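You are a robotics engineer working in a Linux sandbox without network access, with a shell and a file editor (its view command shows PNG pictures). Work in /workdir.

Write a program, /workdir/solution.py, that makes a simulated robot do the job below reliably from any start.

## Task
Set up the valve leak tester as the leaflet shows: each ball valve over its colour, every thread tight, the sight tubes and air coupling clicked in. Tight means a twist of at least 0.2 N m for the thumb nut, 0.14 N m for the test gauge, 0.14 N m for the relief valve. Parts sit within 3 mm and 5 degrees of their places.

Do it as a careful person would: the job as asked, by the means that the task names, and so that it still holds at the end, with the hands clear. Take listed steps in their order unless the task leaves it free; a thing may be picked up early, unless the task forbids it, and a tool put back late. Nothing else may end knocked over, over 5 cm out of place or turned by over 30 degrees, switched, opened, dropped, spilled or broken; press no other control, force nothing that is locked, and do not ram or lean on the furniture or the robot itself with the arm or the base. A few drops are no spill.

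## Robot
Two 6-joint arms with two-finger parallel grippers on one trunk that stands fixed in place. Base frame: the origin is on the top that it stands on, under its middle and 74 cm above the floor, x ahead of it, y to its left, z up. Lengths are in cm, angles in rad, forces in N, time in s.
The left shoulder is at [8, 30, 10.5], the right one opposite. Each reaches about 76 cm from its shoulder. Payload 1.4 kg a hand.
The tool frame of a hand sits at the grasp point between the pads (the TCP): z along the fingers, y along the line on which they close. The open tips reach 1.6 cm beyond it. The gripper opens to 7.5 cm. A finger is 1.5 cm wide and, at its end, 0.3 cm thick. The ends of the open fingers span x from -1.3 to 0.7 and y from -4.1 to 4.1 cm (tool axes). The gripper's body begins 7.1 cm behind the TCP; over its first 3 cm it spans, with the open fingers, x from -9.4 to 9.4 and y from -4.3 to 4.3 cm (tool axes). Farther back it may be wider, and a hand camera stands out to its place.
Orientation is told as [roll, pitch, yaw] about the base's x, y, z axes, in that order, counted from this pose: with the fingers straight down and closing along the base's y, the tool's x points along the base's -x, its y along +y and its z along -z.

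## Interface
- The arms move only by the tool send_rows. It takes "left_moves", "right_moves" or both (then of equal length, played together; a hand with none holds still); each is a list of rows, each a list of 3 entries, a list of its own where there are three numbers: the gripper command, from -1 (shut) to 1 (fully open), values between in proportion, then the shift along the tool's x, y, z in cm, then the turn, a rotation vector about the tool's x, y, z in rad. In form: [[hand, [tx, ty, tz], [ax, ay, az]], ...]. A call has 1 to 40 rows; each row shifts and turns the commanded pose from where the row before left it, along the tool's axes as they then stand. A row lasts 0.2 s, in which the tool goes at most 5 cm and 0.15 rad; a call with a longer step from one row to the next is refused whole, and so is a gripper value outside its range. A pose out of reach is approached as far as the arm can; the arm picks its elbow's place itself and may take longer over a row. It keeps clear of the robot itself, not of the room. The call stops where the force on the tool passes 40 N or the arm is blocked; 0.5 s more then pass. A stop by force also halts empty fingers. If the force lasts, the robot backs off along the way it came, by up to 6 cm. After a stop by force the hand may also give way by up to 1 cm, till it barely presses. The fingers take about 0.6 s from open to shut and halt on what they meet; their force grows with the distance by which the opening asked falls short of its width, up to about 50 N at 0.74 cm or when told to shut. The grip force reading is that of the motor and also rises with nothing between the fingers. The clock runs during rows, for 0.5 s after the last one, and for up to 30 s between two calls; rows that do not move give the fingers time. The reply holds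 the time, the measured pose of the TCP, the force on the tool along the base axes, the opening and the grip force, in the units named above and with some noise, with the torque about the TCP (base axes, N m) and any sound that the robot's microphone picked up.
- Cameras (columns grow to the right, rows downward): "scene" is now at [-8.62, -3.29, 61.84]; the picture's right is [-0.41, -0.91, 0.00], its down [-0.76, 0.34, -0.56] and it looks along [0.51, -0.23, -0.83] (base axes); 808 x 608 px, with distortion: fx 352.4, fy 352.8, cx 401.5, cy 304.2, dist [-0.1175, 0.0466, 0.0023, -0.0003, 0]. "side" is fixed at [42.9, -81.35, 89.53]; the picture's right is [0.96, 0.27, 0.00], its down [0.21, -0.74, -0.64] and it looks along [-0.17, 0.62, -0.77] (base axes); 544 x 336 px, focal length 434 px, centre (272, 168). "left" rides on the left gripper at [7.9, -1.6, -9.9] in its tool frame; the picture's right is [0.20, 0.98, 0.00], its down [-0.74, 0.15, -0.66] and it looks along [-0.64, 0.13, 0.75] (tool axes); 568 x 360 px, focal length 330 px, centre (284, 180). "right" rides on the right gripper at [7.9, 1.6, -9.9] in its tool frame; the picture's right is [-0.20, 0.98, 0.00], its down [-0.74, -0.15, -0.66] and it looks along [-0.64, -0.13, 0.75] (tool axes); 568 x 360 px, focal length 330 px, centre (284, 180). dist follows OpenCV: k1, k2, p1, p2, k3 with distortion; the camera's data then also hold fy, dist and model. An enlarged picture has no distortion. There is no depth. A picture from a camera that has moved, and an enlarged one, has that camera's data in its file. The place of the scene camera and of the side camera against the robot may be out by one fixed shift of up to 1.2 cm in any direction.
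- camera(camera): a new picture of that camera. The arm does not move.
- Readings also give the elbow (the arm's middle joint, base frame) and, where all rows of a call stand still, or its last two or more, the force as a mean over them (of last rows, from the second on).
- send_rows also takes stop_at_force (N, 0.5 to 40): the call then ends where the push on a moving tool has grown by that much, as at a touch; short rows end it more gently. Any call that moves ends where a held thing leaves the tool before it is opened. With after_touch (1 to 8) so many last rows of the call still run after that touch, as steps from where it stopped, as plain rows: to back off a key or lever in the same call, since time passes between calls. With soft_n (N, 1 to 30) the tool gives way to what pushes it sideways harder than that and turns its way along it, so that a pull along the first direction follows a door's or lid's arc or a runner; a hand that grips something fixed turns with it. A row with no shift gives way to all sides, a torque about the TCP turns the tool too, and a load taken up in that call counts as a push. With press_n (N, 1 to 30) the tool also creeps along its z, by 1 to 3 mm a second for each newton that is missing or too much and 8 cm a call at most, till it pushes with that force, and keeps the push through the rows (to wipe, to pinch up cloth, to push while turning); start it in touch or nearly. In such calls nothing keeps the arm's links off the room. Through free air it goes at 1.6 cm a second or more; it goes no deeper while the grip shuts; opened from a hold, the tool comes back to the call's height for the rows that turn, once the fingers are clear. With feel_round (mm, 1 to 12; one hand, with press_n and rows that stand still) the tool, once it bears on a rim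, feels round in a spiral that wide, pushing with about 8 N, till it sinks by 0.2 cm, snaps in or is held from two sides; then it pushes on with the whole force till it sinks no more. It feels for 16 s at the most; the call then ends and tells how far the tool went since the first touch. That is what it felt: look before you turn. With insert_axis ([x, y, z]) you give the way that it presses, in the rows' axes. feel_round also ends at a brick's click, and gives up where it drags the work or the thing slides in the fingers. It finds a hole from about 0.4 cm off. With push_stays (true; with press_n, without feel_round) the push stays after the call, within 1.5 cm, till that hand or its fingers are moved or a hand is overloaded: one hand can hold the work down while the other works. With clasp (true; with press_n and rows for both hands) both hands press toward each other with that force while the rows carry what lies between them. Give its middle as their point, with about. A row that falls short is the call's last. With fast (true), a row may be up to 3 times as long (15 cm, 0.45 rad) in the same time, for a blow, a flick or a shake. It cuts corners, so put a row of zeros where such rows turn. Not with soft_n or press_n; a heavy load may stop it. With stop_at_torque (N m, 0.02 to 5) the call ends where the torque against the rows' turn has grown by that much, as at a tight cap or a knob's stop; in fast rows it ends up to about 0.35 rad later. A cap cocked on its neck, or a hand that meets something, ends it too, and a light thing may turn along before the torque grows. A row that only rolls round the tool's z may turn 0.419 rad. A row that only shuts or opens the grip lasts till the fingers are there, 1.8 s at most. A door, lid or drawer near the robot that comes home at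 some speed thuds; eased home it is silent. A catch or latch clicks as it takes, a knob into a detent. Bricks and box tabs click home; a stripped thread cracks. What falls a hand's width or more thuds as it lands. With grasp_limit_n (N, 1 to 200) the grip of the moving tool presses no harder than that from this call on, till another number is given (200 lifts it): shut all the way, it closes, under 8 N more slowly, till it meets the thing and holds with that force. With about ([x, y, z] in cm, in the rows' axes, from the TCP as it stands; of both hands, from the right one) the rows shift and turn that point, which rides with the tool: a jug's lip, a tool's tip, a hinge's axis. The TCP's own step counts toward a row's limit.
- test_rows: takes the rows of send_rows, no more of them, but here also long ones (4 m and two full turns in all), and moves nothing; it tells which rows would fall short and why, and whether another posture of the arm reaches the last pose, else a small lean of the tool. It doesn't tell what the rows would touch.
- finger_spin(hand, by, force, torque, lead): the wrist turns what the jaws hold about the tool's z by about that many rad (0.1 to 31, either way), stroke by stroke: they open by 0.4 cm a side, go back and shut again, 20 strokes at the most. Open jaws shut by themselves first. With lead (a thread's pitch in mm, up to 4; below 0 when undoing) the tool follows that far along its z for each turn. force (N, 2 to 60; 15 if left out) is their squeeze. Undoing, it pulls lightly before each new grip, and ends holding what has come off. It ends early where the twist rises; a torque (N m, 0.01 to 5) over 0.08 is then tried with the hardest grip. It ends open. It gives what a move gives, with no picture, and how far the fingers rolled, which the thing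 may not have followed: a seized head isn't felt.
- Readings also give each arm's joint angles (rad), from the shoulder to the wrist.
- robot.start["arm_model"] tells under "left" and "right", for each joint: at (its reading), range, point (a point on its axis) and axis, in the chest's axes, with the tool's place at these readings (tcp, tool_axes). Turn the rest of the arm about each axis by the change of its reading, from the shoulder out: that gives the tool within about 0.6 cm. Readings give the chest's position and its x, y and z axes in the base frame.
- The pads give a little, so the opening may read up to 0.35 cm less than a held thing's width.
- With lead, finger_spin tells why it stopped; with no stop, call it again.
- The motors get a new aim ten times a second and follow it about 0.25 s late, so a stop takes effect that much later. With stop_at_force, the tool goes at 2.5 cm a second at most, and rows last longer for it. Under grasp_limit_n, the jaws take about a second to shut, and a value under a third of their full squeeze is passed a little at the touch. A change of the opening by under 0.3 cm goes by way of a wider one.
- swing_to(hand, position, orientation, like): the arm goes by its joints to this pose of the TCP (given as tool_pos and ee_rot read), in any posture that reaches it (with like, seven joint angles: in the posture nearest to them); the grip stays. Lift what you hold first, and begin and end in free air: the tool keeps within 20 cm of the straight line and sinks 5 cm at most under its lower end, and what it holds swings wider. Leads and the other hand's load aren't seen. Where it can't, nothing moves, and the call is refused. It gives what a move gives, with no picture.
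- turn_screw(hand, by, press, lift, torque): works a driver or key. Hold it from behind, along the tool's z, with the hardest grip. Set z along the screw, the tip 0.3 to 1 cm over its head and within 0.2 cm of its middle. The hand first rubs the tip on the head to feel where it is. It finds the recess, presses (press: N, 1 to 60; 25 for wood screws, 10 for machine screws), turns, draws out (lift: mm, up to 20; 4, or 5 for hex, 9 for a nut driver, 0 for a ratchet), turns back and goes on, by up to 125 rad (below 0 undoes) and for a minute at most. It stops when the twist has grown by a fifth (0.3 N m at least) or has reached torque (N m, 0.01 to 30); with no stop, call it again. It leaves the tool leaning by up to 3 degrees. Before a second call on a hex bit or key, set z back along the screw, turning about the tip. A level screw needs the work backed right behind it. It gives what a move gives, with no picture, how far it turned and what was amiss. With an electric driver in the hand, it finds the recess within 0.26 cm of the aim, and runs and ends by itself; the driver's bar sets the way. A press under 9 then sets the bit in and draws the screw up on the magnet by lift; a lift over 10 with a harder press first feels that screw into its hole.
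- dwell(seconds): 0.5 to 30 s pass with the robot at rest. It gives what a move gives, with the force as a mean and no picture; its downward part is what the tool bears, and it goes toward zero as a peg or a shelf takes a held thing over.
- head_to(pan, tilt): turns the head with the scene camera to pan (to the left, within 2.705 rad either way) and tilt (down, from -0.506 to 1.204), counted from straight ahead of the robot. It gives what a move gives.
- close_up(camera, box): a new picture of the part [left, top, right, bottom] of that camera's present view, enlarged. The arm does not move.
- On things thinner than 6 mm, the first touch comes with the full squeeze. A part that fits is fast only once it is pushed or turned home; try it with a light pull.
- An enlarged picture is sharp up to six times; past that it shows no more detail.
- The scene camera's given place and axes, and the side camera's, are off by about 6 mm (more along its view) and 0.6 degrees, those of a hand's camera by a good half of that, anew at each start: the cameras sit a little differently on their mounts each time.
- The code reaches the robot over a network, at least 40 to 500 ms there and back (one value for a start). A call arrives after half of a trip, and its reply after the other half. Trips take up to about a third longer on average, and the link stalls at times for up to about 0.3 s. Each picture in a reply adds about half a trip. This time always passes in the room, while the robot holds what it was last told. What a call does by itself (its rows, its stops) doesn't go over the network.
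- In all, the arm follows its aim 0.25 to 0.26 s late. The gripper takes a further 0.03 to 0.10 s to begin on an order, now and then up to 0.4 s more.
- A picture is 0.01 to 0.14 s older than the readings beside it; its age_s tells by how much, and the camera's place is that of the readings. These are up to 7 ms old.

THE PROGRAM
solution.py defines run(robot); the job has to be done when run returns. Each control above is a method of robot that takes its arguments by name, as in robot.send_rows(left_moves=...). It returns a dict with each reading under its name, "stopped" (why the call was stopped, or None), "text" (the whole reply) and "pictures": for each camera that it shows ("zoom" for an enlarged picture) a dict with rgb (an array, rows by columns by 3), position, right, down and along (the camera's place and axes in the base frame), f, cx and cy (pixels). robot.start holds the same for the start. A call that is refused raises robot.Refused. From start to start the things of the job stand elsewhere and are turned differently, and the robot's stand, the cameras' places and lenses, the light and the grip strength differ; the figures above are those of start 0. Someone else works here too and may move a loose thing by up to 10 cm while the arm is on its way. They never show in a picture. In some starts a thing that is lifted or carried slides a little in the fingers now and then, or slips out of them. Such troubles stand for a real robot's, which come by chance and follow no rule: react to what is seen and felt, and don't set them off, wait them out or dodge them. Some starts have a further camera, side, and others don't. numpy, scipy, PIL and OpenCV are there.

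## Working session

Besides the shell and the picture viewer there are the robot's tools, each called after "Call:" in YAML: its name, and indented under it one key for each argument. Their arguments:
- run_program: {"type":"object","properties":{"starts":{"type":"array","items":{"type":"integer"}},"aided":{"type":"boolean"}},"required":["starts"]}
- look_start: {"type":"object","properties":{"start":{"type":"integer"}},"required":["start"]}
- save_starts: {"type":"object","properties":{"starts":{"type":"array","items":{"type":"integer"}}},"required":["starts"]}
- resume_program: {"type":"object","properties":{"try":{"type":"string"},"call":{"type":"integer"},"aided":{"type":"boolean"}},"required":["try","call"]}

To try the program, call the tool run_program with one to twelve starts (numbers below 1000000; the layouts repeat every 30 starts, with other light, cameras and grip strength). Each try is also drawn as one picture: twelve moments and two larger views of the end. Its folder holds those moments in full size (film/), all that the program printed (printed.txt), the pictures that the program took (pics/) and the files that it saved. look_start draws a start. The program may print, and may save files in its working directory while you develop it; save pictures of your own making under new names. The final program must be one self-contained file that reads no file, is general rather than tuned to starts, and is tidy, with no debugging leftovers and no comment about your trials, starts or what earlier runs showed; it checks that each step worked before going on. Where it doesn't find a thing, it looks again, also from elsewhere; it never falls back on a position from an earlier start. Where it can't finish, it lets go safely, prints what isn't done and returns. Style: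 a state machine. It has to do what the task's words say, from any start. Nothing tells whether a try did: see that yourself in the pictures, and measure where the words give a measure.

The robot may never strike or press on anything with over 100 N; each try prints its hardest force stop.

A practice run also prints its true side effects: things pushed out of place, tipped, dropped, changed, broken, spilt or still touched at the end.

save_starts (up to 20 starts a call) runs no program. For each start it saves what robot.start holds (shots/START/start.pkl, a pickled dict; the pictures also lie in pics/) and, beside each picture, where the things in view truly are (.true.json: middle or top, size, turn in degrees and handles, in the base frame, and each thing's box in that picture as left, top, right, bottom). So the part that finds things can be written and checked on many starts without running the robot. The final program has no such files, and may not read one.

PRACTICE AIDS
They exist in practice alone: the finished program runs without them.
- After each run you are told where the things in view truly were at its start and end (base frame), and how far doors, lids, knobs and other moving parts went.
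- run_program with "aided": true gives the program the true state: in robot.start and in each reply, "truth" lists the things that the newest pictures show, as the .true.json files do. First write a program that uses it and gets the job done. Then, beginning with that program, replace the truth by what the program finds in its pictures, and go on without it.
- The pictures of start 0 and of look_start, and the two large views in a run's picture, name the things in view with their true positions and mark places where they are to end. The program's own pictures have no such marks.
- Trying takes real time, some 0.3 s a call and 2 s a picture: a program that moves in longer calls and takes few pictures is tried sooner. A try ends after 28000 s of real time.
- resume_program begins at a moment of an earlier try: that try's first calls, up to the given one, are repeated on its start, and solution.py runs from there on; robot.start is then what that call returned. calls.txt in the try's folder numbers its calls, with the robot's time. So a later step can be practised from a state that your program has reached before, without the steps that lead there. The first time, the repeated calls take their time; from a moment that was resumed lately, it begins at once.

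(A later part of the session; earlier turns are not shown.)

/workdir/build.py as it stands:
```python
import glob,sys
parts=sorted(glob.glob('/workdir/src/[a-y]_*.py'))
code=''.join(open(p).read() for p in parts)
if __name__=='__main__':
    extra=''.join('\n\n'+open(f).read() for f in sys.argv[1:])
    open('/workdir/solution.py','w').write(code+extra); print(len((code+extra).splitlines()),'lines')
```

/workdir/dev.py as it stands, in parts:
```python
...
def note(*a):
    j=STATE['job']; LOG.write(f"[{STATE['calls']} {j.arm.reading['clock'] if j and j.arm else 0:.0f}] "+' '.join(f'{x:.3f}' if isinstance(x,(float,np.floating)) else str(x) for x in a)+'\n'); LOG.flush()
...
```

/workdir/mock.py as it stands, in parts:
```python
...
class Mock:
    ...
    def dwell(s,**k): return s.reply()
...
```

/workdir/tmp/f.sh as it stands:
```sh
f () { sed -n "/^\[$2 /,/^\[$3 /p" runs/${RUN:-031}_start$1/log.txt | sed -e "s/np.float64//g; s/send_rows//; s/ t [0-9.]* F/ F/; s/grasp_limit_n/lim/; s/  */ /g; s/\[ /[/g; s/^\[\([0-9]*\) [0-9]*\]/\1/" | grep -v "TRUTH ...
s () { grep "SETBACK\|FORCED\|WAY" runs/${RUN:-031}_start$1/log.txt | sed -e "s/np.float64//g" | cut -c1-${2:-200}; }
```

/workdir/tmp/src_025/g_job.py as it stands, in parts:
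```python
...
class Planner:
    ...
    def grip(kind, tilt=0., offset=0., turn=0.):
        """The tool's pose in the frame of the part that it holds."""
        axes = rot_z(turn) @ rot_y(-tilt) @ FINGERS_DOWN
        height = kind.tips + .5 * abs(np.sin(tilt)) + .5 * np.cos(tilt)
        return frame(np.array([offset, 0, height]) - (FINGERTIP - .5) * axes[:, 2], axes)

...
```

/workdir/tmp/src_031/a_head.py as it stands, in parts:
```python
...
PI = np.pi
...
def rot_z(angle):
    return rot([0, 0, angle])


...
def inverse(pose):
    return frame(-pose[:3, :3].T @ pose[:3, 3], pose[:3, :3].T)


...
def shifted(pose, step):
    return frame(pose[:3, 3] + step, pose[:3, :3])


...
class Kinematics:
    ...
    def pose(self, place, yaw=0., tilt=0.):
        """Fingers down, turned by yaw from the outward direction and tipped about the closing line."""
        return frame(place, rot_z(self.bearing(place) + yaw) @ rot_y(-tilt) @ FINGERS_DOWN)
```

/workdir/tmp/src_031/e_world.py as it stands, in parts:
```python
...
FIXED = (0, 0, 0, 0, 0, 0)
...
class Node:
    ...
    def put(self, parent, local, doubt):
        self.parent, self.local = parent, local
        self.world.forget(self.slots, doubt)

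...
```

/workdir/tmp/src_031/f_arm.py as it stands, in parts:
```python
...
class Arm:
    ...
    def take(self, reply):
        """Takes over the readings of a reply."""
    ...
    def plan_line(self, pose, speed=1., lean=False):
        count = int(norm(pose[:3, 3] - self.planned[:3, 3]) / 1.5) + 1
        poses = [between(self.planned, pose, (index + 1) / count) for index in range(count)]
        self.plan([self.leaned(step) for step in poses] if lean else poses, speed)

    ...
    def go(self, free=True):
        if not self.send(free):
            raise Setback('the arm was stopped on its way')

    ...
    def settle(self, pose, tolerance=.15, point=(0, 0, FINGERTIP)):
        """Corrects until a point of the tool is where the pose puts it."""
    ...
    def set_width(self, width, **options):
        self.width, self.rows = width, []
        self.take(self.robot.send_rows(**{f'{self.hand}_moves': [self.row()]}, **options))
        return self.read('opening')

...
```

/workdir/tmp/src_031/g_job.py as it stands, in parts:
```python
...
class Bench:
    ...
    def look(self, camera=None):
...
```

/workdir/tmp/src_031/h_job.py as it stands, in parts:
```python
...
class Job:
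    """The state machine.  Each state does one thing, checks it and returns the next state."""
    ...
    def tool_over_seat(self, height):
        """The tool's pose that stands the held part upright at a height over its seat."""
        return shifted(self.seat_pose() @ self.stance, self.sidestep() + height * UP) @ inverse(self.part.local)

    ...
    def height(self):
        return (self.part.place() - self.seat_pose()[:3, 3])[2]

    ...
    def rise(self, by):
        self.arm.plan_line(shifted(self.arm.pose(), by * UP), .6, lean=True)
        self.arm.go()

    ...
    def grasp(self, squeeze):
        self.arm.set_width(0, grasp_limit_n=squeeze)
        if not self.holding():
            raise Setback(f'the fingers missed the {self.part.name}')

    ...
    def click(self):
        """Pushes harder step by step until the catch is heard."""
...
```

```bash
cd /workdir; . tmp/f.sh; f 75 795 862 240
```

```text
795 20 F [-0.1, 0.4, 1.6] M [0.02, 0.0, -0.02] o 3.140 0.100
795 miss [-0.39 0.32 -0.07] deg [0.5 0.3 -0. ] lag [-1 16 3 -10 0 2] at [11.8 1.8 9.6]
796 fit 186 tube tray 3 0.840 rate [0.84 1. 202. ] moved [-0.04 0.02 -0.01] 0.1s
796 STATE pick_up sight tube 5
797 swing_to F [0.7, 1.8, 0.6] M [0.03, -0.01, -0.01] o 3.140 0.100
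798 7 F [-0.4, -0.6, 1.4] M [0.02, 0.04, 0.01] o 3.140 0.000
798 miss [0.1 0.12 -0.15] deg [0.4 -0.1 -0.1] lag [4 8 11 -8 3 -6] at [12.2 1.6 6.6]
799 fit 187 tube tray 3 0.820 rate [0.82 0.98 162. ] moved [0.09 -0.03 -0.02] 0.1s
800 3 F [0.0, -0.5, -1.6] M [0.02, 0.01, -0.04] o 3.140 0.200
800 miss [0. 0.2 -0.07] deg [0.3 0.2 0.4] lag [2 -15 -13 -3 -2 9] at [12.2 1.7 6.7]
801 4 F [-0.6, 2.4, -1.3] M [0.05, 0.0, 0.01] o 3.140 0.200
801 miss [-0.16 -0.01 -0.1 ] deg [-0.1 0. -0.4] lag [-4 4 -13 -3 7 -7] at [12. 1.4 6.6]
802 1 {'lim': 30.0} F [0.3, 1.0, -0.3] M [0.0, 0.02, 0.01] o 1.880 25.900
803 7 F [0.1, 0.1, -2.1] M [-0.07, 0.01, 0.02] o 1.880 25.800
803 miss [0.03 0.06 0.13] deg [-0.2 -0. -0.2] lag [-2 -11 -10 5 6 -3] at [12. 1.4 9. ]
804 fit 188 tube 1 0.770 rate [0.66 0.99 99. ] moved [0. 0. 0.] 0.1s
804 fit 188 tube 1 0.770 rate [0.66 0.99 99. ] moved [0. 0. 0.] 0.3s
804 fit 188 tube 1 0.770 rate [0.77 1. 99. ] moved [-0.01 -0.02 -0. ] 0.1s
804 fit 188 manifold 17 0.000 rate [0. 1. 0.] moved [0. 0. 0.] 0.0s
804 STATE carry sight tube 5
805 17 F [0.6, -1.2, 0.2] M [0.02, 0.03, -0.02] o 1.880 26.300
805 miss [-0.07 0.21 -0.14] deg [0.3 -0.2 0. ] lag [3 3 3 -5 -1 -7] at [15.7 28.6 11.6]
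806 fit 189 tube 1 0.720 rate [0.37 0.71 99. ] moved [0. 0. 0.] 0.0s
806 fit 189 tube 1 0.780 rate [0.37 0.71 99. ] moved [0. 0. 0.] 0.2s
806 fit 189 tube 1 0.780 rate [0.78 1. 99. ] moved [-0.04 0.06 -0.22] 0.2s
806 fit 189 manifold 17 0.720 rate [0.72 0.89 398. ] moved [-0.07 0.03 0.03] 0.2s
806 STATE align sight tube 5
807 3 F [0.5, 1.0, 2.1] M [0.05, 0.01, -0.02] o 1.880 26.000
807 miss [-0.15 -0.01 -0.12] deg [0.2 0.3 -0. ] lag [-1 4 7 -7 -6 3] at [15.7 28.4 11.1]
807 OFF 1.700 [-0.165 -0.001 1.585] lean 0.014 held [0.208 -0.02 5.204]
808 fit 190 tube 1 0.760 rate [0.76 1. 99. ] moved [0. 0. 0.] 0.0s
808 fit 190 tube 1 0.760 rate [0.76 1. 99. ] moved [0. 0. 0.] 0.2s
808 fit 190 tube 1 0.760 rate [0.76 1. 99. ] moved [0. 0.01 0.01] 0.0s
808 fit 190 manifold 17 0.720 rate [0.72 0.91 385. ] moved [-0.03 -0.03 -0. ] 0.3s
809 3 F [-0.4, -1.2, 1.6] M [0.06, 0.0, 0.04] o 1.880 25.400
809 miss [0.01 -0.01 -0.11] deg [-0.1 0. -0.2] lag [6 4 6 -4 -4 -6] at [15.8 28.4 10.9]
809 STATE insert sight tube 5
810 4 F [1.5, -2.0, 2.3] M [0.06, 0.07, -0.01] o 1.880 26.100
810 miss [-0.02 0.07 0.12] deg [0.2 0.1 0.2] lag [5 -6 16 -14 2 8] at [15.8 28.4 10.3]
810 OFF 0.736 [-0.019 0.088 0.861] lean 0.011 held [0.212 -0.015 5.194]
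811 4 F [2.3, 0.3, 2.0] M [0.0, 0.06, 0.04] o 1.880 26.400
811 miss [-0.05 0.03 -0. ] deg [0.2 -0. -0.7] lag [-3 -2 9 -10 -8 -3] at [15.8 28.4 9.7]
811 OFF 0.211 [-0.047 0.037 0.21 ] lean 0.009 held [0.212 -0.015 5.194]
811 STATE click sight tube 5
812 4 F [-0.8, -3.0, 9.0] M [0.14, 0.08, -0.05] o 1.880 25.700 heard: snap
812 miss [-0.05 -0.01 0.11] deg [-0.2 0.1 0.1] lag [3 4 15 -14 -2 12] at [15.8 28.4 9.6]
812 OFF -0.040 [-0.058 -0.022 0.074] lean 0.012 held [0.212 -0.015 5.194]
813 5 F [-0.2, 0.5, 4.7] M [0.06, 0.02, -0.05] o 1.880 26.400
813 miss [-0.02 -0.01 -0.01] deg [0. 0.1 0. ] lag [-9 2 13 -8 6 10] at [15.8 28.4 9.5]
813 OFF 0.074 [-0.03 -0.006 0.065] lean 0.011 held [0.212 -0.015 5.194]
813 STATE let_go sight tube 5
814 1 F [-0.4, 0.8, 1.3] M [0.02, 0.07, 0.02] o 3.170 0.000 heard: pop
815 5 F [-1.0, 1.3, -2.8] M [-0.03, -0.06, -0.02] o 3.170 0.100
815 miss [-0.12 -0.08 -0.04] deg [0.2 -0. -0.1] lag [5 6 -12 6 3 -2] at [15.8 28.2 12.5]
816 fit 191 manifold 18 0.750 rate [0.75 0.9 468. ] moved [-0.06 0.08 0.03] 0.4s
816 SEATED 0.042 [5.419 0.042 1.542] 0.005
816 SETBACK Setback('the tube is not seen to sit well') ['let_go:2056']
816 STATE recover sight tube 5
817 dwell {'seconds': 1} F [-1.3, 1.0, -1.9] M [-0.01, -0.04, 0.0] o 3.170 0.000
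818 swing_to F [-1.2, 1.1, -1.3] M [-0.04, 0.01, -0.02] o 3.170 0.100
819 7 F [-0.5, -1.0, -1.6] M [0.0, -0.02, 0.04] o 3.170 0.000
819 miss [-0.02 0.11 -0.07] deg [-0. 0.1 -0.2] lag [-7 -3 -13 6 0 6] at [15.8 28.3 15.4]
819 STATE verify sight tube 5
819 STATE search sight tube 5
820 16 F [-0.3, -1.5, 1.4] M [0.02, -0.06, 0.03] o 7.460 0.000
820 miss [0.01 0.15 -0.14] deg [0.4 0.3 0.5] lag [2 4 7 8 2 6] at [20.5 21.2 14.4]
821 fit 192 manifold 17 0.710 rate [0.71 0.79 811. ] moved [-0.04 0. -0.01] 0.5s
822 RECOGNISE tube [15.4 27.9 5. ] [(0.83, 1, [15.7, 28.4, 6.6]), (0.82, 1, [15.7, 28.4, 6.6]), (0.82, 1, [15.7, 28.4, 6.6]), (0.82, 1, [15.7, 28.4, 6.6])] 3s
822 STATE study sight tube 5
823 8 F [0.1, -1.0, 0.4] M [0.04, -0.02, -0.01] o 7.460 0.000
823 miss [0.03 -0.06 -0.13] deg [-0.1 0. -0.4] lag [7 5 6 -1 -4 -4] at [21.9 23.9 10.4]
824 fit 197 manifold 17 0.730 rate [0.73 0.74 696. ] moved [0.04 -0.02 -0.02] 0.4s
825 RECOGNISE tube [15.7 28.4 6.6] [(0.85, 1, [15.7, 28.4, 6.5]), (0.85, 1, [15.7, 28.4, 6.5]), (0.85, 1, [15.7, 28.4, 6.5]), (0.45, 73, [15.5, 29.4, 6.8])] 3s
826 26 F [0.1, 0.7, 0.8] M [0.0, 0.04, -0.01] o 7.460 0.100
826 miss [0.06 -0.1 0.19] deg [0. -0.2 -0.6] lag [-3 5 14 -12 5 -3] at [23. 30.6 10.7]
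827 fit 202 manifold 17 0.690 rate [0.69 0.88 377. ] moved [-0.01 0.04 -0.02] 0.2s
828 RECOGNISE tube [15.7 28.4 6.5] [(0.84, 1, [15.7, 28.5, 6.6]), (0.84, 1, [15.7, 28.5, 6.6]), (0.84, 1, [15.7, 28.5, 6.6]), (0.43, 44, [14.2, 25.4, 5.9])] 2s
828 STATE place sight tube 5
828 WAY lean 0.605 at [15.7 28.5 6.6] grip -5.730 2.050 tool tilt -6.204 cost 4.565 rest False 7s
829 14 F [1.6, 0.5, 1.9] M [-0.04, -0.03, -0.03] o 3.460 0.000 left hand out of reach, approached as far as the arm can: row 9 (row 9: the arm would meet the robot's body; short by 0.5 cm and 0.017 rad)
829 miss [0.82 0.12 0.41] deg [-1.8 -2.5 -2.2] lag [-10 5 -5 6 6 9] at [16.6 28.6 12.7]
829 SETBACK Setback('the arm was stopped on its way') ['place:1970', 'travel:1651', 'go:1134']
829 STATE recover sight tube 5
830 dwell {'seconds': 1} F [1.5, -1.0, 0.0] M [-0.01, -0.02, -0.01] o 3.270 0.100
831 swing_to F [-1.3, 0.9, -1.4] M [0.03, -0.04, -0.03] o 3.270 0.100
832 8 F [-1.1, 0.1, -2.3] M [0.03, 0.02, -0.04] o 3.270 0.100
832 miss [-0. -0.01 0.01] deg [-0.2 -0. -0.1] lag [0 -2 -11 -8 -1 -3] at [16.6 28.6 15.7]
832 STATE search sight tube 5
833 8 F [-2.0, -1.5, -2.8] M [0.02, -0.04, 0.05] o 7.490 0.000
833 miss [-0.05 -0.02 -0.06] deg [-0.2 0. -0.2] lag [2 9 -14 7 -2 -4] at [21.3 37.4 14.4]
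834 fit 207 manifold 17 0.700 rate [0.7 0.85 610. ] moved [-0.13 0.06 0.02] 0.4s
835 RECOGNISE tube [15.7 24.9 5. ] [(0.67, 0, [15.7, 28.5, 6.5]), (0.67, 0, [15.7, 28.5, 6.5]), (0.47, 9, [16.3, 27.1, 5.2]), (0.46, 9, [16.3, 27.1, 5.2])] 2s
835 STATE study sight tube 5
836 20 F [0.2, -0.1, 2.8] M [-0.02, 0.02, 0.01] o 7.490 0.000
836 miss [-0.11 -0.1 -0.17] deg [-0. 0.3 0. ] lag [-4 7 4 -2 0 4] at [21.8 24. 10.3]
837 fit 212 manifold 17 0.740 rate [0.74 0.74 722. ] moved [0.02 0.01 -0.01] 0.3s
838 RECOGNISE tube [15.7 28.5 6.5] [(0.85, 1, [15.7, 28.4, 6.5]), (0.84, 1, [15.7, 28.4, 6.5]), (0.83, 1, [15.7, 28.4, 6.5]), (0.48, 24, [15.1, 27.0, 5.3])] 2s
839 26 F [1.2, 1.0, 2.1] M [-0.04, 0.09, 0.0] o 7.490 0.100
839 miss [0.12 -0.15 0.02] deg [0.2 -0.1 -0.6] lag [2 -1 10 -5 3 -7] at [23.1 30.5 10.5]
840 fit 217 manifold 17 0.700 rate [0.7 0.87 377. ] moved [-0.02 0.04 -0.01] 0.2s
841 RECOGNISE tube [15.7 28.4 6.5] [(0.84, 1, [15.7, 28.5, 6.6]), (0.84, 1, [15.7, 28.5, 6.6]), (0.84, 1, [15.7, 28.5, 6.6]), (0.44, 44, [14.0, 25.2, 5.7])] 2s
841 STATE place sight tube 5
841 WAY lean 0.579 at [15.7 28.5 6.6] grip 5.730 2.050 tool tilt 5.301 cost 11.258 rest False 7s
842 23 F [0.8, -0.3, 1.6] M [-0.04, 0.0, -0.08] o 3.330 0.000
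842 miss [-0.02 0.06 0.02] deg [0.2 0.3 0.1] lag [3 -6 12 -8 4 8] at [15.6 28.5 12.3]
843 fit 222 tube 1 0.850 rate [0.85 0.96 79. ] moved [-0.07 -0.04 -0.07] 0.0s
843 STATE pick_up sight tube 5
844 7 F [1.1, -0.9, 1.5] M [-0.02, 0.0, 0.01] o 3.330 0.100
844 miss [-0.09 -0.09 -0.02] deg [-0.1 0.2 -0. ] lag [-4 -3 9 -9 -3 5] at [15.5 28.3 9.3]
845 fit 223 tube 1 0.870 rate [0.87 0.99 75. ] moved [0.08 0.01 0. ] 0.0s
846 1 {'lim': 30.0} F [0.6, 2.0, 2.3] M [-0.09, -0.1, -0.06] o 1.910 25.800 heard: snap
847 7 F [-1.5, -1.0, -2.3] M [0.0, 0.0, 0.0] o 1.910 31.200 heard: pop
847 miss [0.06 0.06 0.04] deg [0. -0.3 0.1] lag [-6 7 -11 8 -2 9] at [15.5 28.4 11.4]
848 fit 224 tube 1 0.770 rate [0.76 1. 87. ] moved [0. 0. 0.] 0.1s
848 fit 224 tube 1 0.780 rate [0.76 1. 87. ] moved [0. 0. 0.] 0.2s
848 fit 224 tube 1 0.770 rate [0.77 1. 87. ] moved [-0.02 -0.01 -0.01] 0.1s
848 fit 224 manifold 17 0.700 rate [0.7 0.81 606. ] moved [-0.07 -0.01 -0.01] 0.4s
848 STATE carry sight tube 5
849 5 F [-0.1, -0.3, -1.1] M [0.03, -0.03, 0.02] o 1.910 31.300
849 miss [0.01 -0.12 0.04] deg [-0.3 0. 0.2] lag [-10 -2 -5 6 2 6] at [15.5 28.3 11.8]
850 fit 225 tube 1 0.770 rate [0.76 1. 92. ] moved [0. 0. 0.] 0.0s
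850 fit 225 tube 1 0.770 rate [0.76 1. 92. ] moved [0. 0. 0.] 0.2s
850 fit 225 tube 1 0.770 rate [0.77 1. 92. ] moved [-0.01 0. 0.01] 0.0s
850 fit 225 manifold 17 0.710 rate [0.71 0.82 641. ] moved [0.01 -0.01 -0. ] 0.3s
850 STATE align sight tube 5
851 4 F [1.3, -0.9, 1.9] M [0.0, 0.01, 0.01] o 1.910 31.600
851 miss [0.04 0.16 0.02] deg [-0.1 0. -0.1] lag [-11 -5 11 -7 9 10] at [15.5 28.5 11. ]
851 OFF 1.700 [0.034 0.157 1.725] lean 0.010 held [0.222 0.004 4.986]
852 fit 226 tube 1 0.780 rate [0.78 1. 82. ] moved [0. 0. 0.] 0.1s
852 fit 226 tube 1 0.780 rate [0.78 1. 82. ] moved [0. 0. 0.] 0.3s
852 fit 226 tube 1 0.780 rate [0.78 1. 82. ] moved [-0. -0. -0.] 0.0s
852 fit 226 manifold 17 0.700 rate [0.7 0.83 567. ] moved [-0.06 0.03 0. ] 0.4s
853 4 F [0.9, 0.5, 1.9] M [-0.02, 0.05, -0.01] o 1.910 31.300
853 miss [0. -0.01 -0.02] deg [0.1 -0.2 -0.2] lag [-6 0 8 -5 6 10] at [15.5 28.4 10.7]
853 STATE insert sight tube 5
854 4 F [-0.3, -1.5, 2.2] M [0.04, 0.08, 0.03] o 1.910 31.000
854 miss [-0.01 -0.01 0.08] deg [-0.1 0. 0.5] lag [1 -1 13 -11 -4 3] at [15.4 28.4 10.2]
854 OFF 0.831 [-0.014 -0.016 0.913] lean 0.010 held [0.225 0.001 4.986]
855 4 F [2.3, 0.1, 1.0] M [-0.03, 0.06, 0.0] o 1.910 31.800
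855 miss [0.01 -0.01 0. ] deg [0.1 -0.3 0.1] lag [-6 1 9 -6 5 -9] at [15.5 28.4 9.5]
855 OFF 0.263 [0.026 -0.005 0.265] lean 0.005 held [0.225 0.001 4.986]
855 STATE click sight tube 5
856 4 F [0.0, -2.7, 4.9] M [0.24, 0.1, -0.02] o 1.910 31.000 heard: snap
856 miss [0.04 0. 0.01] deg [-0. -0. -0.] lag [3 4 11 -6 -4 -3] at [15.5 28.4 9.3]
856 OFF 0.015 [0.037 0.001 0.03 ] lean 0.009 held [0.225 0.001 4.986]
857 5 F [1.4, -0.1, 4.9] M [0.03, 0.03, -0.05] o 1.910 30.900
857 miss [0.04 -0.02 0.01] deg [0.1 -0.1 -0.1] lag [-5 -4 11 8 6 7] at [15.5 28.4 9.3]
857 OFF 0.030 [0.044 -0.02 0.035] lean 0.008 held [0.225 0.001 4.986]
857 STATE let_go sight tube 5
858 1 F [-0.1, 0.0, 1.6] M [0.01, 0.03, -0.05] o 3.300 0.000 heard: pop
859 5 F [-1.2, 0.8, -2.1] M [-0.01, -0.01, -0.01] o 3.300 0.000
859 miss [-0.05 0.02 0.03] deg [0.1 -0.1 0. ] lag [-3 8 -12 6 6 5] at [15.3 28.4 12.3]
860 fit 227 manifold 18 0.760 rate [0.76 0.91 715. ] moved [-0.03 -0.01 -0.02] 0.4s
860 SEATED 0.026 [5.417 0.052 1.526] 0.005
860 SETBACK Setback('the tube is not seen to sit well') ['let_go:2056']
860 STATE recover sight tube 5
861 dwell {'seconds': 1} F [-0.2, 0.7, -2.6] M [-0.02, -0.06, -0.04] o 3.300 0.200
862 swing_to F [-1.5, 0.1, -1.5] M [-0.05, -0.05, -0.02] o 3.300 0.100
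```

```bash
cd /workdir; . tmp/f.sh; f 75 978 1013 200 | grep -v "fit\|miss"; grep -h "TRUTH" runs/031_start75/log.txt | head -1 | cut -c1-1500; echo; grep -c "heard: pop" runs/0[23]*_start*/log.txt | grep -v ":0"
```

```text
978 7 F [-1.7, -0.5, -1.4] M [0.05, -0.06, 0.01] o 1.880 30.900 heard: pop
979 STATE carry sight tube 5
980 7 F [1.3, 1.0, 2.4] M [0.03, 0.05, 0.01] o 1.880 31.400
981 STATE align sight tube 5
982 4 F [0.1, -1.4, 2.0] M [0.03, 0.03, 0.01] o 1.880 30.800
982 OFF 1.700 [0.042 -0.036 1.729] lean 0.007 held [0.255 -0.011 5.12 ]
983 STATE insert sight tube 5
984 4 F [1.7, 1.1, 1.7] M [0.0, 0.05, -0.05] o 1.880 31.700
984 OFF 1.096 [-0.003 -0.04 1.087] lean 0.009 held [0.277 -0.017 5.117]
985 4 F [1.0, -1.3, 1.0] M [0.02, 0.05, 0.02] o 1.880 30.900
985 OFF 0.437 [-0.025 -0.025 0.413] lean 0.011 held [0.277 -0.017 5.117]
985 STATE click sight tube 5
986 4 F [1.4, -1.7, 3.8] M [0.11, 0.26, 0.01] o 1.880 31.300 heard: snap
986 OFF 0.163 [0.007 -0.027 0.02 ] lean 0.007 held [0.277 -0.017 5.117]
987 5 F [0.8, -1.2, 0.9] M [0.1, 0.32, -0.02] o 1.880 30.900
987 OFF 0.020 [0.043 -0.042 0.055] lean 0.007 held [0.277 -0.017 5.117]
987 STATE let_go sight tube 5
988 1 F [0.1, -1.3, -0.6] M [-0.02, -0.01, 0.01] o 3.300 0.000
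989 5 F [-2.3, -1.7, -3.6] M [-0.02, 0.01, 0.01] o 3.300 0.000
990 SEATED 0.031 [5.442 0.062 1.531] 0.004
990 STATE place sight tube 6
991 21 F [-0.4, 1.3, 0.6] M [-0.03, 0.01, 0.0] o 3.200 0.100
992 STATE pick_up sight tube 6
993 7 F [0.7, -2.6, 1.0] M [0.03, 0.08, -0.01] o 3.200 0.100
995 4 F [-2.0, 3.3, -1.4] M [-0.03, -0.05, 0.0] o 3.200 0.000
996 1 {'lim': 30.0} F [0.8, 0.4, -0.7] M [0.01, 0.0, 0.02] o 1.880 26.800
997 7 F [-1.1, 0.6, -1.8] M [0.0, 0.03, 0.02] o 1.880 26.200
998 STATE carry sight tube 6
999 17 F [0.5, -1.3, 2.1] M [0.03, 0.02, 0.01] o 1.880 25.500
1000 STATE align sight tube 6
1001 4 F [2.1, -0.4, 1.2] M [0.01, 0.03, -0.01] o 1.880 25.800
1001 OFF 1.700 [-0.011 0.028 1.739] lean 0.008 held [0.129 -0.023 5.301]
1003 3 F [-0.4, 0.8, 0.7] M [0.0, 0.01, -0.03] o 1.880 26.100
1003 STATE insert sight tube 6
1004 4 F [0.3, -0.2, 2.6] M [0.07, 0.04, 0.0] o 1.880 25.700
1004 OFF 0.865 [-0.029 0.048 0.876] lean 0.012 held [0.128 -0.027 5.29 ]
1005 4 F [3.1, 0.6, 1.9] M [0.02, 0.01, -0.03] o 1.880 25.800
1005 OFF 0.226 [-0.111 -0.057 0.289] lean 0.011 held [0.128 -0.027 5.29 ]
1005 STATE click sight tube 6
1006 4 F [-1.0, -3.1, 7.2] M [0.27, 0.0, 0.03] o 1.880 25.900 heard: snap
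1006 OFF 0.039 [-0.007 -0.075 0.099] lean 0.010 held [0.128 -0.027 5.29 ]
1007 5 F [0.1, -3.9, 3.0] M [0.23, 0.2, 0.03] o 1.880 25.700
1007 OFF 0.099 [-0.02 -0.004 0.107] lean 0.011 held [0.128 -0.027 5.29 ]
1007 STATE let_go sight tube 6
1008 1 F [0.7, -3.0, 2.5] M [-0.03, -0.01, -0.02] o 3.200 0.000
1009 5 F [0.8, 1.6, -0.6] M [0.0, 0.0, -0.05] o 3.200 0.100
1010 SEATED 0.082 [9.061 0.033 1.582] 0.003
1010 STATE park 
1011 26 F [0.4, -1.7, -1.0] M [0.05, 0.02, -0.02] o 3.200 0.000
1011 STATE inspect 
[816 1502] TRUTH [('ball valve', [15.7, 28.7, 2.8], 56.0, 0), ('ball valve', [15.7, 25.0, 2.8], -169.0, 0), ('ball valve', [15.7, 35.8, 2.8], 172.0, 0), ('ball valve', [15.7, 32.2, 2.8], 34.0, 0), ('ball valve', [15.7, 43.0, 2.8], 162.0, 0), ('ball valve', [15.7, 39.4, 2.8], 155.0, 0), ('clamp plate', [15.7, 34.0, 3.7], -90.0, 0), ('thumb nut', [15.7, 20.2, 5.0], -17.0, 0), ('thumb nut', [15.7, 47.8, 5.1], 79.0, 0), ('sight tube', [15.8, 42.9, 6.5], -106.0, 0), ('sight tube', [15.7, 35.7, 6.5], -90.0, 0), ('sight tube', [15.7, 28.6, 6.4], 175.0, 0), ('sight tube', [15.8, 39.3, 6.5], -50.0, 0), ('sight tube', [15.7, 32.1, 6.5], 176.0, 0), ('sight tube', [16.4, -0.1, 3.8], 158.0, 0), ('test gauge', [22.1, 41.8, 3.8], -3.0, 0)]

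runs/023_start0/log.txt:10
runs/023_start1/log.txt:16
runs/023_start4/log.txt:9
runs/023_start9/log.txt:8
runs/026_start19/log.txt:123
runs/026_start28/log.txt:2
runs/031_start75/log.txt:8
```

```bash
cd /workdir; ls runs/031_start75 | grep -v "^v\|^r0" | head -50; sed -n 1,145p src/c_models.py
```

```text
calls.txt
ck_132_place.pkl
ck_161_place.pkl
ck_486_place.pkl
ck_677_place.pkl
ck_816_recover.pkl
ck_829_recover.pkl
ck_860_recover.pkl
ck_873_recover.pkl
ck_903_recover.pkl
ck_916_recover.pkl
ck_947_recover.pkl
ck_960_recover.pkl
fail_002_plate.pkl
fail_003_plate.pkl
fail_004_plate.pkl
fail_005_plate.pkl
fail_012_manif.pkl
fail_060_manif.pkl
film
film.png
lag.txt
log.txt
pics
printed.txt
solution.py


BLOCK_TOP = 2.8
HOLES = [3.6 * (i - 2.5) for i in range(6)]
STUDS = (-13.8, 13.8)
PORTS = {'gauge': (-7.8, 6.4), 'relief valve': (1.0, 6.4), 'coupling': (8.4, 6.4)}
FLANGE = 0.3
PLATE_THICKNESS = 1.2


def manifold_shape():
    """Origin: on the top face, amid the six holes; x towards the air port, y towards the ports."""
    shape = Shape()
    shape.outline([(-15.45, -2.82), (15.45, -2.82), (15.45, 2.82), (10.83, 2.82), (10.83, 8.87),
                   (-10.83, 8.87), (-10.83, 2.82), (-15.45, 2.82)], 0, (60, 12, 9, 12, 44, 12, 9, 12))
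    shape.outline([(-15.63, -2.97), (15.63, -2.97), (15.63, 9.03), (-15.63, 9.03)], -2.07, (0, 16, 30, 16))
    shape.box((-15.45, 15.45), (-2.82, 2.82), (-BLOCK_TOP, 0))
    shape.box((-10.83, 10.83), (0, 8.87), (-BLOCK_TOP, 0))
    for x in HOLES:
        shape.circle(.64, 0, (x, 0))
    for port in PORTS.values():
        shape.circle(.52, 0, port)
    for x in STUDS:
        shape.drum(.385, 0, 3.0, centre=(x, 0), count=12, rims=(1, None))
        shape.circle(.4, -1.77, (np.sign(x) * 13.46, 6.5), 12)
    shape.add_spots([(x, y, 0) for x in np.linspace(-14.5, 14.5, 9) for y in (-2, 2)], GREY)
    shape.add_spots([(x, y, 0) for x in np.linspace(-10, 10, 7) for y in (4.5, 8)], GREY)
    shape.add_spots([(x, y, -2) for x in (-14.7, 14.7) for y in (5, 8.3)], GREY)
    return shape


def plate_shape():
    """Origin: in the middle of the underside."""
    shape = Shape()
    shape.slab(15.2, 2.2, 0, PLATE_THICKNESS, (50, 8), .7)
    for x in HOLES:
        shape.circle(1.025, PLATE_THICKNESS, (x, 0), 24)
    for x in STUDS:
        shape.circle(.43, PLATE_THICKNESS, (x, 0), 16)
    shape.add_spots([(x, y, PLATE_THICKNESS) for x in np.linspace(-14.4, 14.4, 9) for y in (-1.5, 1.5)], RED)
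    return shape


def tray_shape(half_length, half_width, height, pockets):
    """Origin: in the middle of the top face."""
    shape = Shape()
    shape.slab(half_length, half_width, -height, 0, (26, int(4 * half_width)), .6)
    spots = np.array([(x, y, 0) for x in np.linspace(-1, 1, 7) * (half_length - .45)
                      for y in np.linspace(-1, 1, 5 if half_width > 3 else 2) * (half_width - .4)])
    shape.add_spots([spot for spot in spots if norm(np.array(pockets) - spot[:2]).min() > 1.7], GREY)
    return shape


def valve_shape():
    """The turned parts have their origin on the axis, at the shoulder on which they sit."""
    shape = Shape()
    shape.circle(.41, -1.7, count=14, facing=1)
    shape.drum(.59, -1.36, 0, ANY_VALVE, count=16, rims=(None, 1))
    shape.drum(1.325, 0, .24, count=28, rims=(1, -1))
    shape.drum(.645, .24, 1.58, ANY_VALVE, count=16, rims=(1, None))
    shape.circle(.55, 1.67, count=16, facing=-1)
    shape.circle(.16, 1.67, count=12)
    shape.face(1., 0, ANY_VALVE, -UP)
    shape.face(1., .24, ANY_VALVE)
    shape.face(.38, 1.67, ANY_VALVE, count=4)
    return shape


def nut_shape():
    shape = Shape()
    shape.circle(.48, 0, count=20)
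    shape.drum(.77, 0, .61, count=24, rims=(-1, -1))
    shape.drum(1.4, .63, 1.5, BRASS, count=32, rims=(1, None))
    shape.circle(1.38, 1.5, count=32, facing=-1)
    shape.circle(.41, 1.5, count=16)
    shape.face(1.05, .6, BRASS, -UP)
    shape.face(.88, 1.5, BRASS, count=12)
    return shape


def threaded_foot():
    shape = Shape()
    shape.drum(.45, -1., 0, BRASS, count=16, rims=(1, None))
    shape.drum(.75, 0, .78, BRASS, count=12, rims=(None, None))
    return shape


def gauge_shape():
    shape = threaded_foot()
    shape.drum(2.09, .85, 2.8, BLACK, count=40, rims=(1, None))
    shape.circle(2.06, 2.8, count=40, facing=-1)
    shape.circle(1.9, 2.8, count=40)
    shape.face(1.5, .85, BLACK, -UP)
    shape.face(1.1, 2.8, GREY)
    return shape


def relief_shape():
    shape = threaded_foot()
    shape.drum(.66, .78, 1.57, rims=(None, None))
    shape.drum(1.28, 1.57, 2.7, BRASS, count=32)
    shape.drum(.385, 2.7, 3.02, count=12)
    shape.face(1., 1.57, BRASS, -UP)
    shape.face(.85, 2.7, BRASS, count=12)
    return shape


def coupling_shape():
    shape = Shape()
    shape.drum(.49, -.93, 0, count=12, rims=(1, None))
    shape.drum(.89, .04, 1.83, count=20, rims=(1, None))
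    shape.drum(.78, 1.94, 2.43, BLUE, count=20, rims=(0, -1))
    shape.circle(.375, 2.43, count=12)
    shape.face(.58, 2.43, BLUE)
    return shape


def tube_shape():
    shape = Shape()
    shape.drum(.98, -.95, 0, BLUE, count=20, rims=(1, None))
    shape.drum(1.275, 0, .86, BLUE, count=28, rims=(1, -1))
    shape.drum(1.03, 5., 5.28, BLUE, count=28, solid=False, rims=(1, -1))
    shape.circle(.78, 5.28, count=24, facing=1)
    shape.circle(.78, 5., count=24, facing=-1)
    shape.face(.9, 5.2, BLUE, count=12)
    shape.bumps = np.vstack([shape.bumps] + [ring(1., height, count=10)[0] for height in (2, 3, 4)])
    return shape


def finger_shape(side):
    """In tool axes, y counted from the finger's inner face."""
    def corners(*points):
        return np.array(points) * [1, side, 1]
    tip_out, knee, heel, root = corners((.56, .3, 1.78), (.6, .76, -.92), (.66, 2.47, -5.14), (.66, 2.47, -5.9))
    tip_in, tip_far, slant, back = corners((.56, 0, 1.78), (-.46, 0, 1.78), (-1.7, .02, .5), (-4.81, .22, -3))
    far_out = corners((-.46, .2, 1.78), (-1.7, .4, .5), (-4.81, 1, -3))
    middle_in, root_in = corners((.59, .12, -.92), (.66, .34, -5.9))
    shape = Shape()
    for start, end, count in ((tip_out, knee, 20), (knee, heel, 30), (tip_in, tip_far, 6), (tip_far, slant, 12),
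                              (slant, back, 30), (tip_in, root_in, 28)):
        shape.line(start, end, count, .15)
    shape.line(tip_out, tip_in, 3, .07)
    shape.solid([tip_out, knee, middle_in, tip_in, tip_far, slant, *far_out[:2]])
    shape.solid([knee, middle_in, heel, root, root_in, slant, back, *far_out[1:]])
    return shape
```

```bash
cd /workdir; . tmp/f.sh; for r in 026_start19 026_start28 023_start1; do echo == $r; grep -B0 "heard: .*pop" runs/$r/log.txt | cut -c1-170 | head -8; done; grep -n "STATE\|heard" runs/026_start28/log.txt | grep -B6 -A3 pop | cut -c1-200;  grep -n "STATE\|heard" runs/026_start19/log.txt | grep -B4 -A1 pop | cut -c1-200 | head -40
```

```text
== 026_start19
[1062 2386]   send_rows 5  t 2387.400 F [-1.9, -1.6, -2.0] M [0.05, -0.01, 0.03] o 1.890 27.100 heard: pop stops so far: 1
--
[1067 2393]   send_rows 5  t 2394.500 F [-1.2, -0.9, -1.2] M [0.03, -0.05, -0.05] o 1.890 26.600 heard: pop stops so far: 1
--
[1090 2436]   send_rows 5  t 2437.800 F [0.1, -1.1, -2.6] M [0.02, -0.01, -0.07] o 1.900 25.800 heard: pop stops so far: 1
--
[1096 2445]   send_rows 5  t 2446.700 F [-0.1, -2.5, -3.2] M [0.07, -0.02, 0.03] o 1.900 26.100 heard: pop stops so far: 1
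--
== 026_start28
[865 1814]   send_rows 1  t 1815.500 F [0.2, -0.3, -0.2] M [0.0, 0.04, 0.0] o 3.200 0.000 heard: pop
--
[885 1864]   send_rows 7  t 1866.600 F [-0.4, -0.6, -0.7] M [-0.03, -0.03, 0.05] o 1.950 26.600 heard: pop
== 023_start1
[555 1174]   send_rows 3  t 1175.400 F [-0.6, 0.3, -2.0] M [-0.02, -0.01, -0.03] o 1.940 28.200 heard: pop
--
[568 1191]   send_rows 3  t 1192.300 F [-0.1, -0.1, -2.7] M [0.06, -0.04, 0.03] o 1.940 27.600 heard: pop
--
[580 1206]   send_rows 3  t 1207.600 F [-1.2, -0.3, -3.2] M [0.02, -0.06, -0.01] o 1.940 28.800 heard: pop
--
[592 1222]   send_rows 3  t 1222.900 F [0.2, -0.6, -3.9] M [0.09, -0.02, 0.04] o 1.940 28.100 heard: pop
--
1899:[856 1798] STATE carry sight tube 5
1906:[858 1804] STATE align sight tube 5
1914:[860 1806] STATE insert sight tube 5
1921:[862 1811] STATE click sight tube 5
1922:[863 1811]   send_rows 4  t 1812.200 F [0.7, 0.4, 8.0] M [0.14, 0.07, -0.01] o 1.870 25.600 heard: snap
1928:[864 1814] STATE let_go sight tube 5
1929:[865 1814]   send_rows 1  t 1815.500 F [0.2, -0.3, -0.2] M [0.0, 0.04, 0.0] o 3.200 0.000 heard: pop
1935:[867 1817] STATE recover sight tube 5
1943:[870 1823] STATE verify sight tube 5
1944:[870 1823] STATE search sight tube 5
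1949:[873 1826] STATE study sight tube 5
1958:[879 1843] STATE place sight tube 5
1963:[881 1860] STATE pick_up sight tube 5
1967:[884 1862]   send_rows 1 {'grasp_limit_n': 30.0} t 1864.400 F [0.6, 0.1, 1.8] M [0.05, -0.03, 0.04] o 1.950 26.000 heard: snap
1968:[885 1864]   send_rows 7  t 1866.600 F [-0.4, -0.6, -0.7] M [-0.03, -0.03, 0.05] o 1.950 26.600 heard: pop
1974:[886 1867] STATE carry sight tube 5
1981:[888 1870] STATE align sight tube 5
1991:[891 1876] STATE insert sight tube 5
2212:[1056 2378] STATE align sight tube 2
2220:[1058 2380] STATE insert sight tube 2
2227:[1061 2384]   send_rows 3  t 2385.700 F [0.5, 2.6, 5.1] M [-0.29, 0.1, -0.06] o 1.890 26.300 heard: snap stops so far: 1
2230:[1061 2386] STATE align sight tube 2
2231:[1062 2386]   send_rows 5  t 2387.400 F [-1.9, -1.6, -2.0] M [0.05, -0.01, 0.03] o 1.890 27.100 heard: pop stops so far: 1
2238:[1063 2387] STATE insert sight tube 2
2245:[1066 2392]   send_rows 3  t 2392.800 F [2.3, 2.2, 6.6] M [-0.29, 0.33, -0.04] o 1.890 26.500 heard: snap stops so far: 1
2248:[1066 2393] STATE align sight tube 2
2249:[1067 2393]   send_rows 5  t 2394.500 F [-1.2, -0.9, -1.2] M [0.03, -0.05, -0.05] o 1.890 26.600 heard: pop stops so far: 1
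2256:[1068 2394] STATE insert sight tube 2
--
2295:[1083 2427] STATE align sight tube 3
2305:[1086 2432] STATE insert sight tube 3
2309:[1088 2433]   send_rows 4  t 2434.800 F [1.7, 1.2, 6.4] M [-0.19, 0.15, 0.01] o 1.900 25.700 heard: snap stops so far: 1
2315:[1089 2436] STATE align sight tube 3
2316:[1090 2436]   send_rows 5  t 2437.800 F [0.1, -1.1, -2.6] M [0.02, -0.01, -0.07] o 1.900 25.800 heard: pop stops so far: 1
2325:[1092 2441] STATE insert sight tube 3
2329:[1094 2442]   send_rows 4  t 2443.700 F [0.2, 0.2, 7.7] M [-0.24, 0.12, 0.02] o 1.900 25.900 heard: snap stops so far: 1
2335:[1095 2445] STATE align sight tube 3
2336:[1096 2445]   send_rows 5  t 2446.700 F [-0.1, -2.5, -3.2] M [0.07, -0.02, 0.03] o 1.900 26.100 heard: pop stops so far: 1
2345:[1098 2450] STATE insert sight tube 3
2349:[1100 2451]   send_rows 4  t 2452.500 F [-1.5, 2.1, 5.3] M [-0.25, 0.03, -0.05] o 1.900 25.900 heard: snap stops so far: 1
2355:[1101 2454] STATE align sight tube 3
2356:[1102 2454]   send_rows 5  t 2455.600 F [-1.3, -0.2, -2.1] M [0.07, 0.02, 0.03] o 1.900 26.700 heard: pop stops so far: 1
2365:[1104 2458] STATE insert sight tube 3
2369:[1106 2460]   send_rows 4  t 2461.200 F [-0.2, 2.1, 6.4] M [-0.23, 0.07, -0.1] o 1.900 26.000 heard: snap stops so far: 1
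2375:[1107 2462] STATE align sight tube 3
2376:[1108 2462]   send_rows 5  t 2464.200 F [-0.8, -0.7, -2.2] M [0.05, 0.0, -0.06] o 1.900 26.200 heard: pop stops so far: 1
2385:[1110 2467] STATE insert sight tube 3
2389:[1112 2468]   send_rows 4  t 2469.900 F [-0.3, 1.0, 7.4] M [-0.22, 0.11, -0.05] o 1.900 25.800 heard: snap stops so far: 1
2396:[1113 2471] STATE recover sight tube 3
2402:[1116 2474]   send_rows 4  t 2475.400 F [-2.2, 0.6, -0.9] M [-0.03, -0.04, 0.0] o 1.900 26.200 heard: pop stops so far: 1
2408:[1117 2475] STATE carry sight tube 3
2415:[1119 2478] STATE align sight tube 3
2425:[1122 2483] STATE insert sight tube 3
2429:[1124 2485]   send_rows 4  t 2486.100 F [0.9, 0.4, 2.4] M [-0.12, -0.02, -0.03] o 1.900 26.300 heard: snap stops so far: 1
2435:[1125 2487] STATE align sight tube 3
2436:[1126 2487]   send_rows 5  t 2489.100 F [-0.3, -2.3, -2.3] M [0.03, -0.03, 0.01] o 1.900 26.100 heard: pop stops so far: 1
2445:[1128 2492] STATE insert sight tube 3
2449:[1130 2493]   send_rows 4  t 2494.800 F [0.9, 0.4, 3.7] M [-0.19, 0.03, -0.04] o 1.900 25.800 heard: snap stops so far: 1
```

```bash
cd /workdir; . tmp/f.sh; grep "STATE let_go\|heard\|STATE click" -A1 runs/031_start75/log.txt | grep "send_rows\|STATE" | tail -62 | cut -c1-170
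```

```text
[504 944] STATE let_go gauge
[505 944]   send_rows 1  t 944.500 F [0.7, -0.7, 1.0] M [-0.02, 0.07, -0.01] o 5.580 0.000
[587 1111] STATE let_go relief valve
[588 1111]   send_rows 1  t 1111.800 F [0.9, 0.6, 0.1] M [0.05, 0.01, -0.01] o 3.990 0.100
[691 1307] STATE click air coupling
[692 1307]   send_rows 4  t 1308.100 F [-0.3, -0.9, 6.1] M [0.0, 0.03, 0.0] o 1.680 26.100
[694 1310]   send_rows 4  t 1310.900 F [3.0, -0.4, 13.3] M [0.0, 0.09, -0.01] o 1.680 26.100 heard: snap
[695 1312] STATE let_go air coupling
[696 1312]   send_rows 1  t 1313.500 F [-1.9, 0.3, -1.0] M [0.06, 0.03, 0.04] o 3.070 0.000
[733 1365]   send_rows 3  t 1366.400 F [1.2, 0.5, 5.0] M [0.22, 0.03, 0.02] o 1.880 27.600 heard: snap
[733 1366] STATE click sight tube 1
[734 1366]   send_rows 5  t 1368.000 F [2.2, 1.5, 4.7] M [0.0, 0.24, -0.04] o 1.880 27.700
[734 1368] STATE let_go sight tube 1
[735 1368]   send_rows 1  t 1369.000 F [0.2, 2.3, 2.3] M [0.03, 0.05, -0.07] o 3.200 0.000
[750 1397] STATE click sight tube 2
[751 1397]   send_rows 4  t 1398.400 F [-0.2, 0.1, 6.9] M [0.14, 0.01, 0.03] o 1.950 25.900 heard: snap
[752 1400] STATE let_go sight tube 2
[753 1400]   send_rows 1  t 1401.000 F [-0.1, -1.0, 2.0] M [-0.04, 0.06, -0.07] o 3.140 0.000
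[771 1433] STATE click sight tube 3
[772 1433]   send_rows 4  t 1434.000 F [-0.6, 0.3, 7.4] M [0.06, 0.0, 0.03] o 1.950 26.100 heard: snap
[773 1436] STATE let_go sight tube 3
[774 1436]   send_rows 1  t 1436.600 F [0.1, 1.7, 1.2] M [-0.06, 0.03, 0.0] o 3.140 0.100
[789 1463] STATE click sight tube 4
[790 1463]   send_rows 4  t 1464.700 F [-0.7, 0.1, 4.9] M [0.22, -0.01, -0.03] o 1.950 26.000 heard: snap
[791 1466] STATE let_go sight tube 4
[792 1466]   send_rows 1  t 1467.200 F [1.2, 0.2, 1.3] M [0.01, 0.01, -0.02] o 3.140 0.100
[811 1496] STATE click sight tube 5
[812 1496]   send_rows 4  t 1497.900 F [-0.8, -3.0, 9.0] M [0.14, 0.08, -0.05] o 1.880 25.700 heard: snap
[813 1500] STATE let_go sight tube 5
[814 1500]   send_rows 1  t 1500.600 F [-0.4, 0.8, 1.3] M [0.02, 0.07, 0.02] o 3.170 0.000 heard: pop
[815 1501]   send_rows 5  t 1502.200 F [-1.0, 1.3, -2.8] M [-0.03, -0.06, -0.02] o 3.170 0.100
[846 1582]   send_rows 1 {'grasp_limit_n': 30.0} t 1583.800 F [0.6, 2.0, 2.3] M [-0.09, -0.1, -0.06] o 1.910 25.800 heard: snap
[847 1584]   send_rows 7  t 1585.800 F [-1.5, -1.0, -2.3] M [0.0, 0.0, 0.0] o 1.910 31.200 heard: pop
[855 1596] STATE click sight tube 5
[856 1596]   send_rows 4  t 1597.800 F [0.0, -2.7, 4.9] M [0.24, 0.1, -0.02] o 1.910 31.000 heard: snap
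[857 1599] STATE let_go sight tube 5
[858 1599]   send_rows 1  t 1600.300 F [-0.1, 0.0, 1.6] M [0.01, 0.03, -0.05] o 3.300 0.000 heard: pop
[859 1600]   send_rows 5  t 1601.900 F [-1.2, 0.8, -2.1] M [-0.01, -0.01, -0.01] o 3.300 0.000
[890 1684]   send_rows 1 {'grasp_limit_n': 30.0} t 1685.300 F [0.7, 0.0, 2.7] M [-0.06, 0.01, 0.06] o 1.910 31.000 heard: snap
[891 1685]   send_rows 7  t 1687.300 F [-0.7, 0.6, -1.6] M [0.01, -0.01, -0.03] o 1.910 31.000 heard: pop
[898 1696] STATE click sight tube 5
[899 1696]   send_rows 4  t 1697.800 F [0.4, -0.9, 4.3] M [0.0, 0.06, 0.05] o 1.910 31.400 heard: snap
[900 1699] STATE let_go sight tube 5
[901 1699]   send_rows 1  t 1700.400 F [0.2, -0.4, 2.0] M [-0.02, 0.06, -0.01] o 3.300 0.000 heard: pop
[902 1700]   send_rows 5  t 1702.000 F [-1.4, 1.7, -1.7] M [-0.01, -0.04, -0.04] o 3.300 0.100
[933 1789]   send_rows 1 {'grasp_limit_n': 30.0} t 1790.500 F [-0.2, 2.5, 1.0] M [-0.15, -0.15, -0.1] o 1.910 31.300 heard: snap
[934 1790]   send_rows 7  t 1793.000 F [-1.1, -0.4, -1.6] M [0.02, -0.06, 0.02] o 1.910 28.100 heard: pop
[942 1804] STATE click sight tube 5
[943 1804]   send_rows 4  t 1805.400 F [2.3, 0.5, 7.2] M [0.13, 0.15, -0.02] o 1.910 28.700 heard: snap
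[944 1807] STATE let_go sight tube 5
[945 1807]   send_rows 1  t 1807.900 F [1.3, -2.7, 2.8] M [0.01, -0.01, 0.05] o 3.300 0.100 heard: pop
[946 1808]   send_rows 5  t 1809.500 F [-0.1, 0.1, -1.2] M [0.01, -0.04, 0.02] o 3.300 0.000
[977 1896]   send_rows 1 {'grasp_limit_n': 30.0} t 1897.500 F [0.4, 1.4, 1.1] M [-0.15, 0.0, -0.01] o 1.880 31.200 heard: snap
[978 1898]   send_rows 7  t 1899.500 F [-1.7, -0.5, -1.4] M [0.05, -0.06, 0.01] o 1.880 30.900 heard: pop
[985 1910] STATE click sight tube 5
[986 1910]   send_rows 4  t 1910.900 F [1.4, -1.7, 3.8] M [0.11, 0.26, 0.01] o 1.880 31.300 heard: snap
[987 1912] STATE let_go sight tube 5
[988 1912]   send_rows 1  t 1913.400 F [0.1, -1.3, -0.6] M [-0.02, -0.01, 0.01] o 3.300 0.000
[1005 1941] STATE click sight tube 6
[1006 1941]   send_rows 4  t 1942.500 F [-1.0, -3.1, 7.2] M [0.27, 0.0, 0.03] o 1.880 25.900 heard: snap
[1007 1944] STATE let_go sight tube 6
[1008 1944]   send_rows 1  t 1945.000 F [0.7, -3.0, 2.5] M [-0.03, -0.01, -0.02] o 3.200 0.000
```

```bash
cd /workdir; cat > exp6.py <<'E'
RESUME=('/workdir/runs/031_start75/ck_816_recover.pkl','trial')
MODE='plain'
def trial(self):
    arm,part=self.arm,self.part
    arm.plan_line(part.pose()@self.grip.pose,.5); arm.go(); arm.settle(part.pose()@self.grip.pose,.15)
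    part.put(arm.tool,inverse(arm.pose())@part.pose(),FIXED)
    for k in range(6):
        arm.sounds=''; self.grasp(30); self.click()
        if MODE=='dwell': arm.take(self.robot.dwell(seconds=10))
        if MODE=='circle':
            home=self.tool_over_seat(self.height())
            for a in np.arange(8)*PI/4:
                arm.plan_line(shifted(home,RADIUS*rot_z(a)[:,0]),.3); arm.go(False)
            arm.plan_line(home,.3); arm.go(False)
        arm.set_width(self.grip.opening); arm.load=0
        note('RESULT',k,arm.sounds)
        if arm.sounds.rfind('snap')>arm.sounds.rfind('pop'): break
    self.rise(3); self.bench.look(); note('TRUTH',[(t['name'][:6],t['centre'],t['yaw'],t['tilt']) for t in STATE['truth'] if abs(t['centre'][1]-28.6)<1])
    self.steps=[]
Job.trial=trial
E
python3 build.py dev.py full.py exp6.py
```

```text
2414 lines
```

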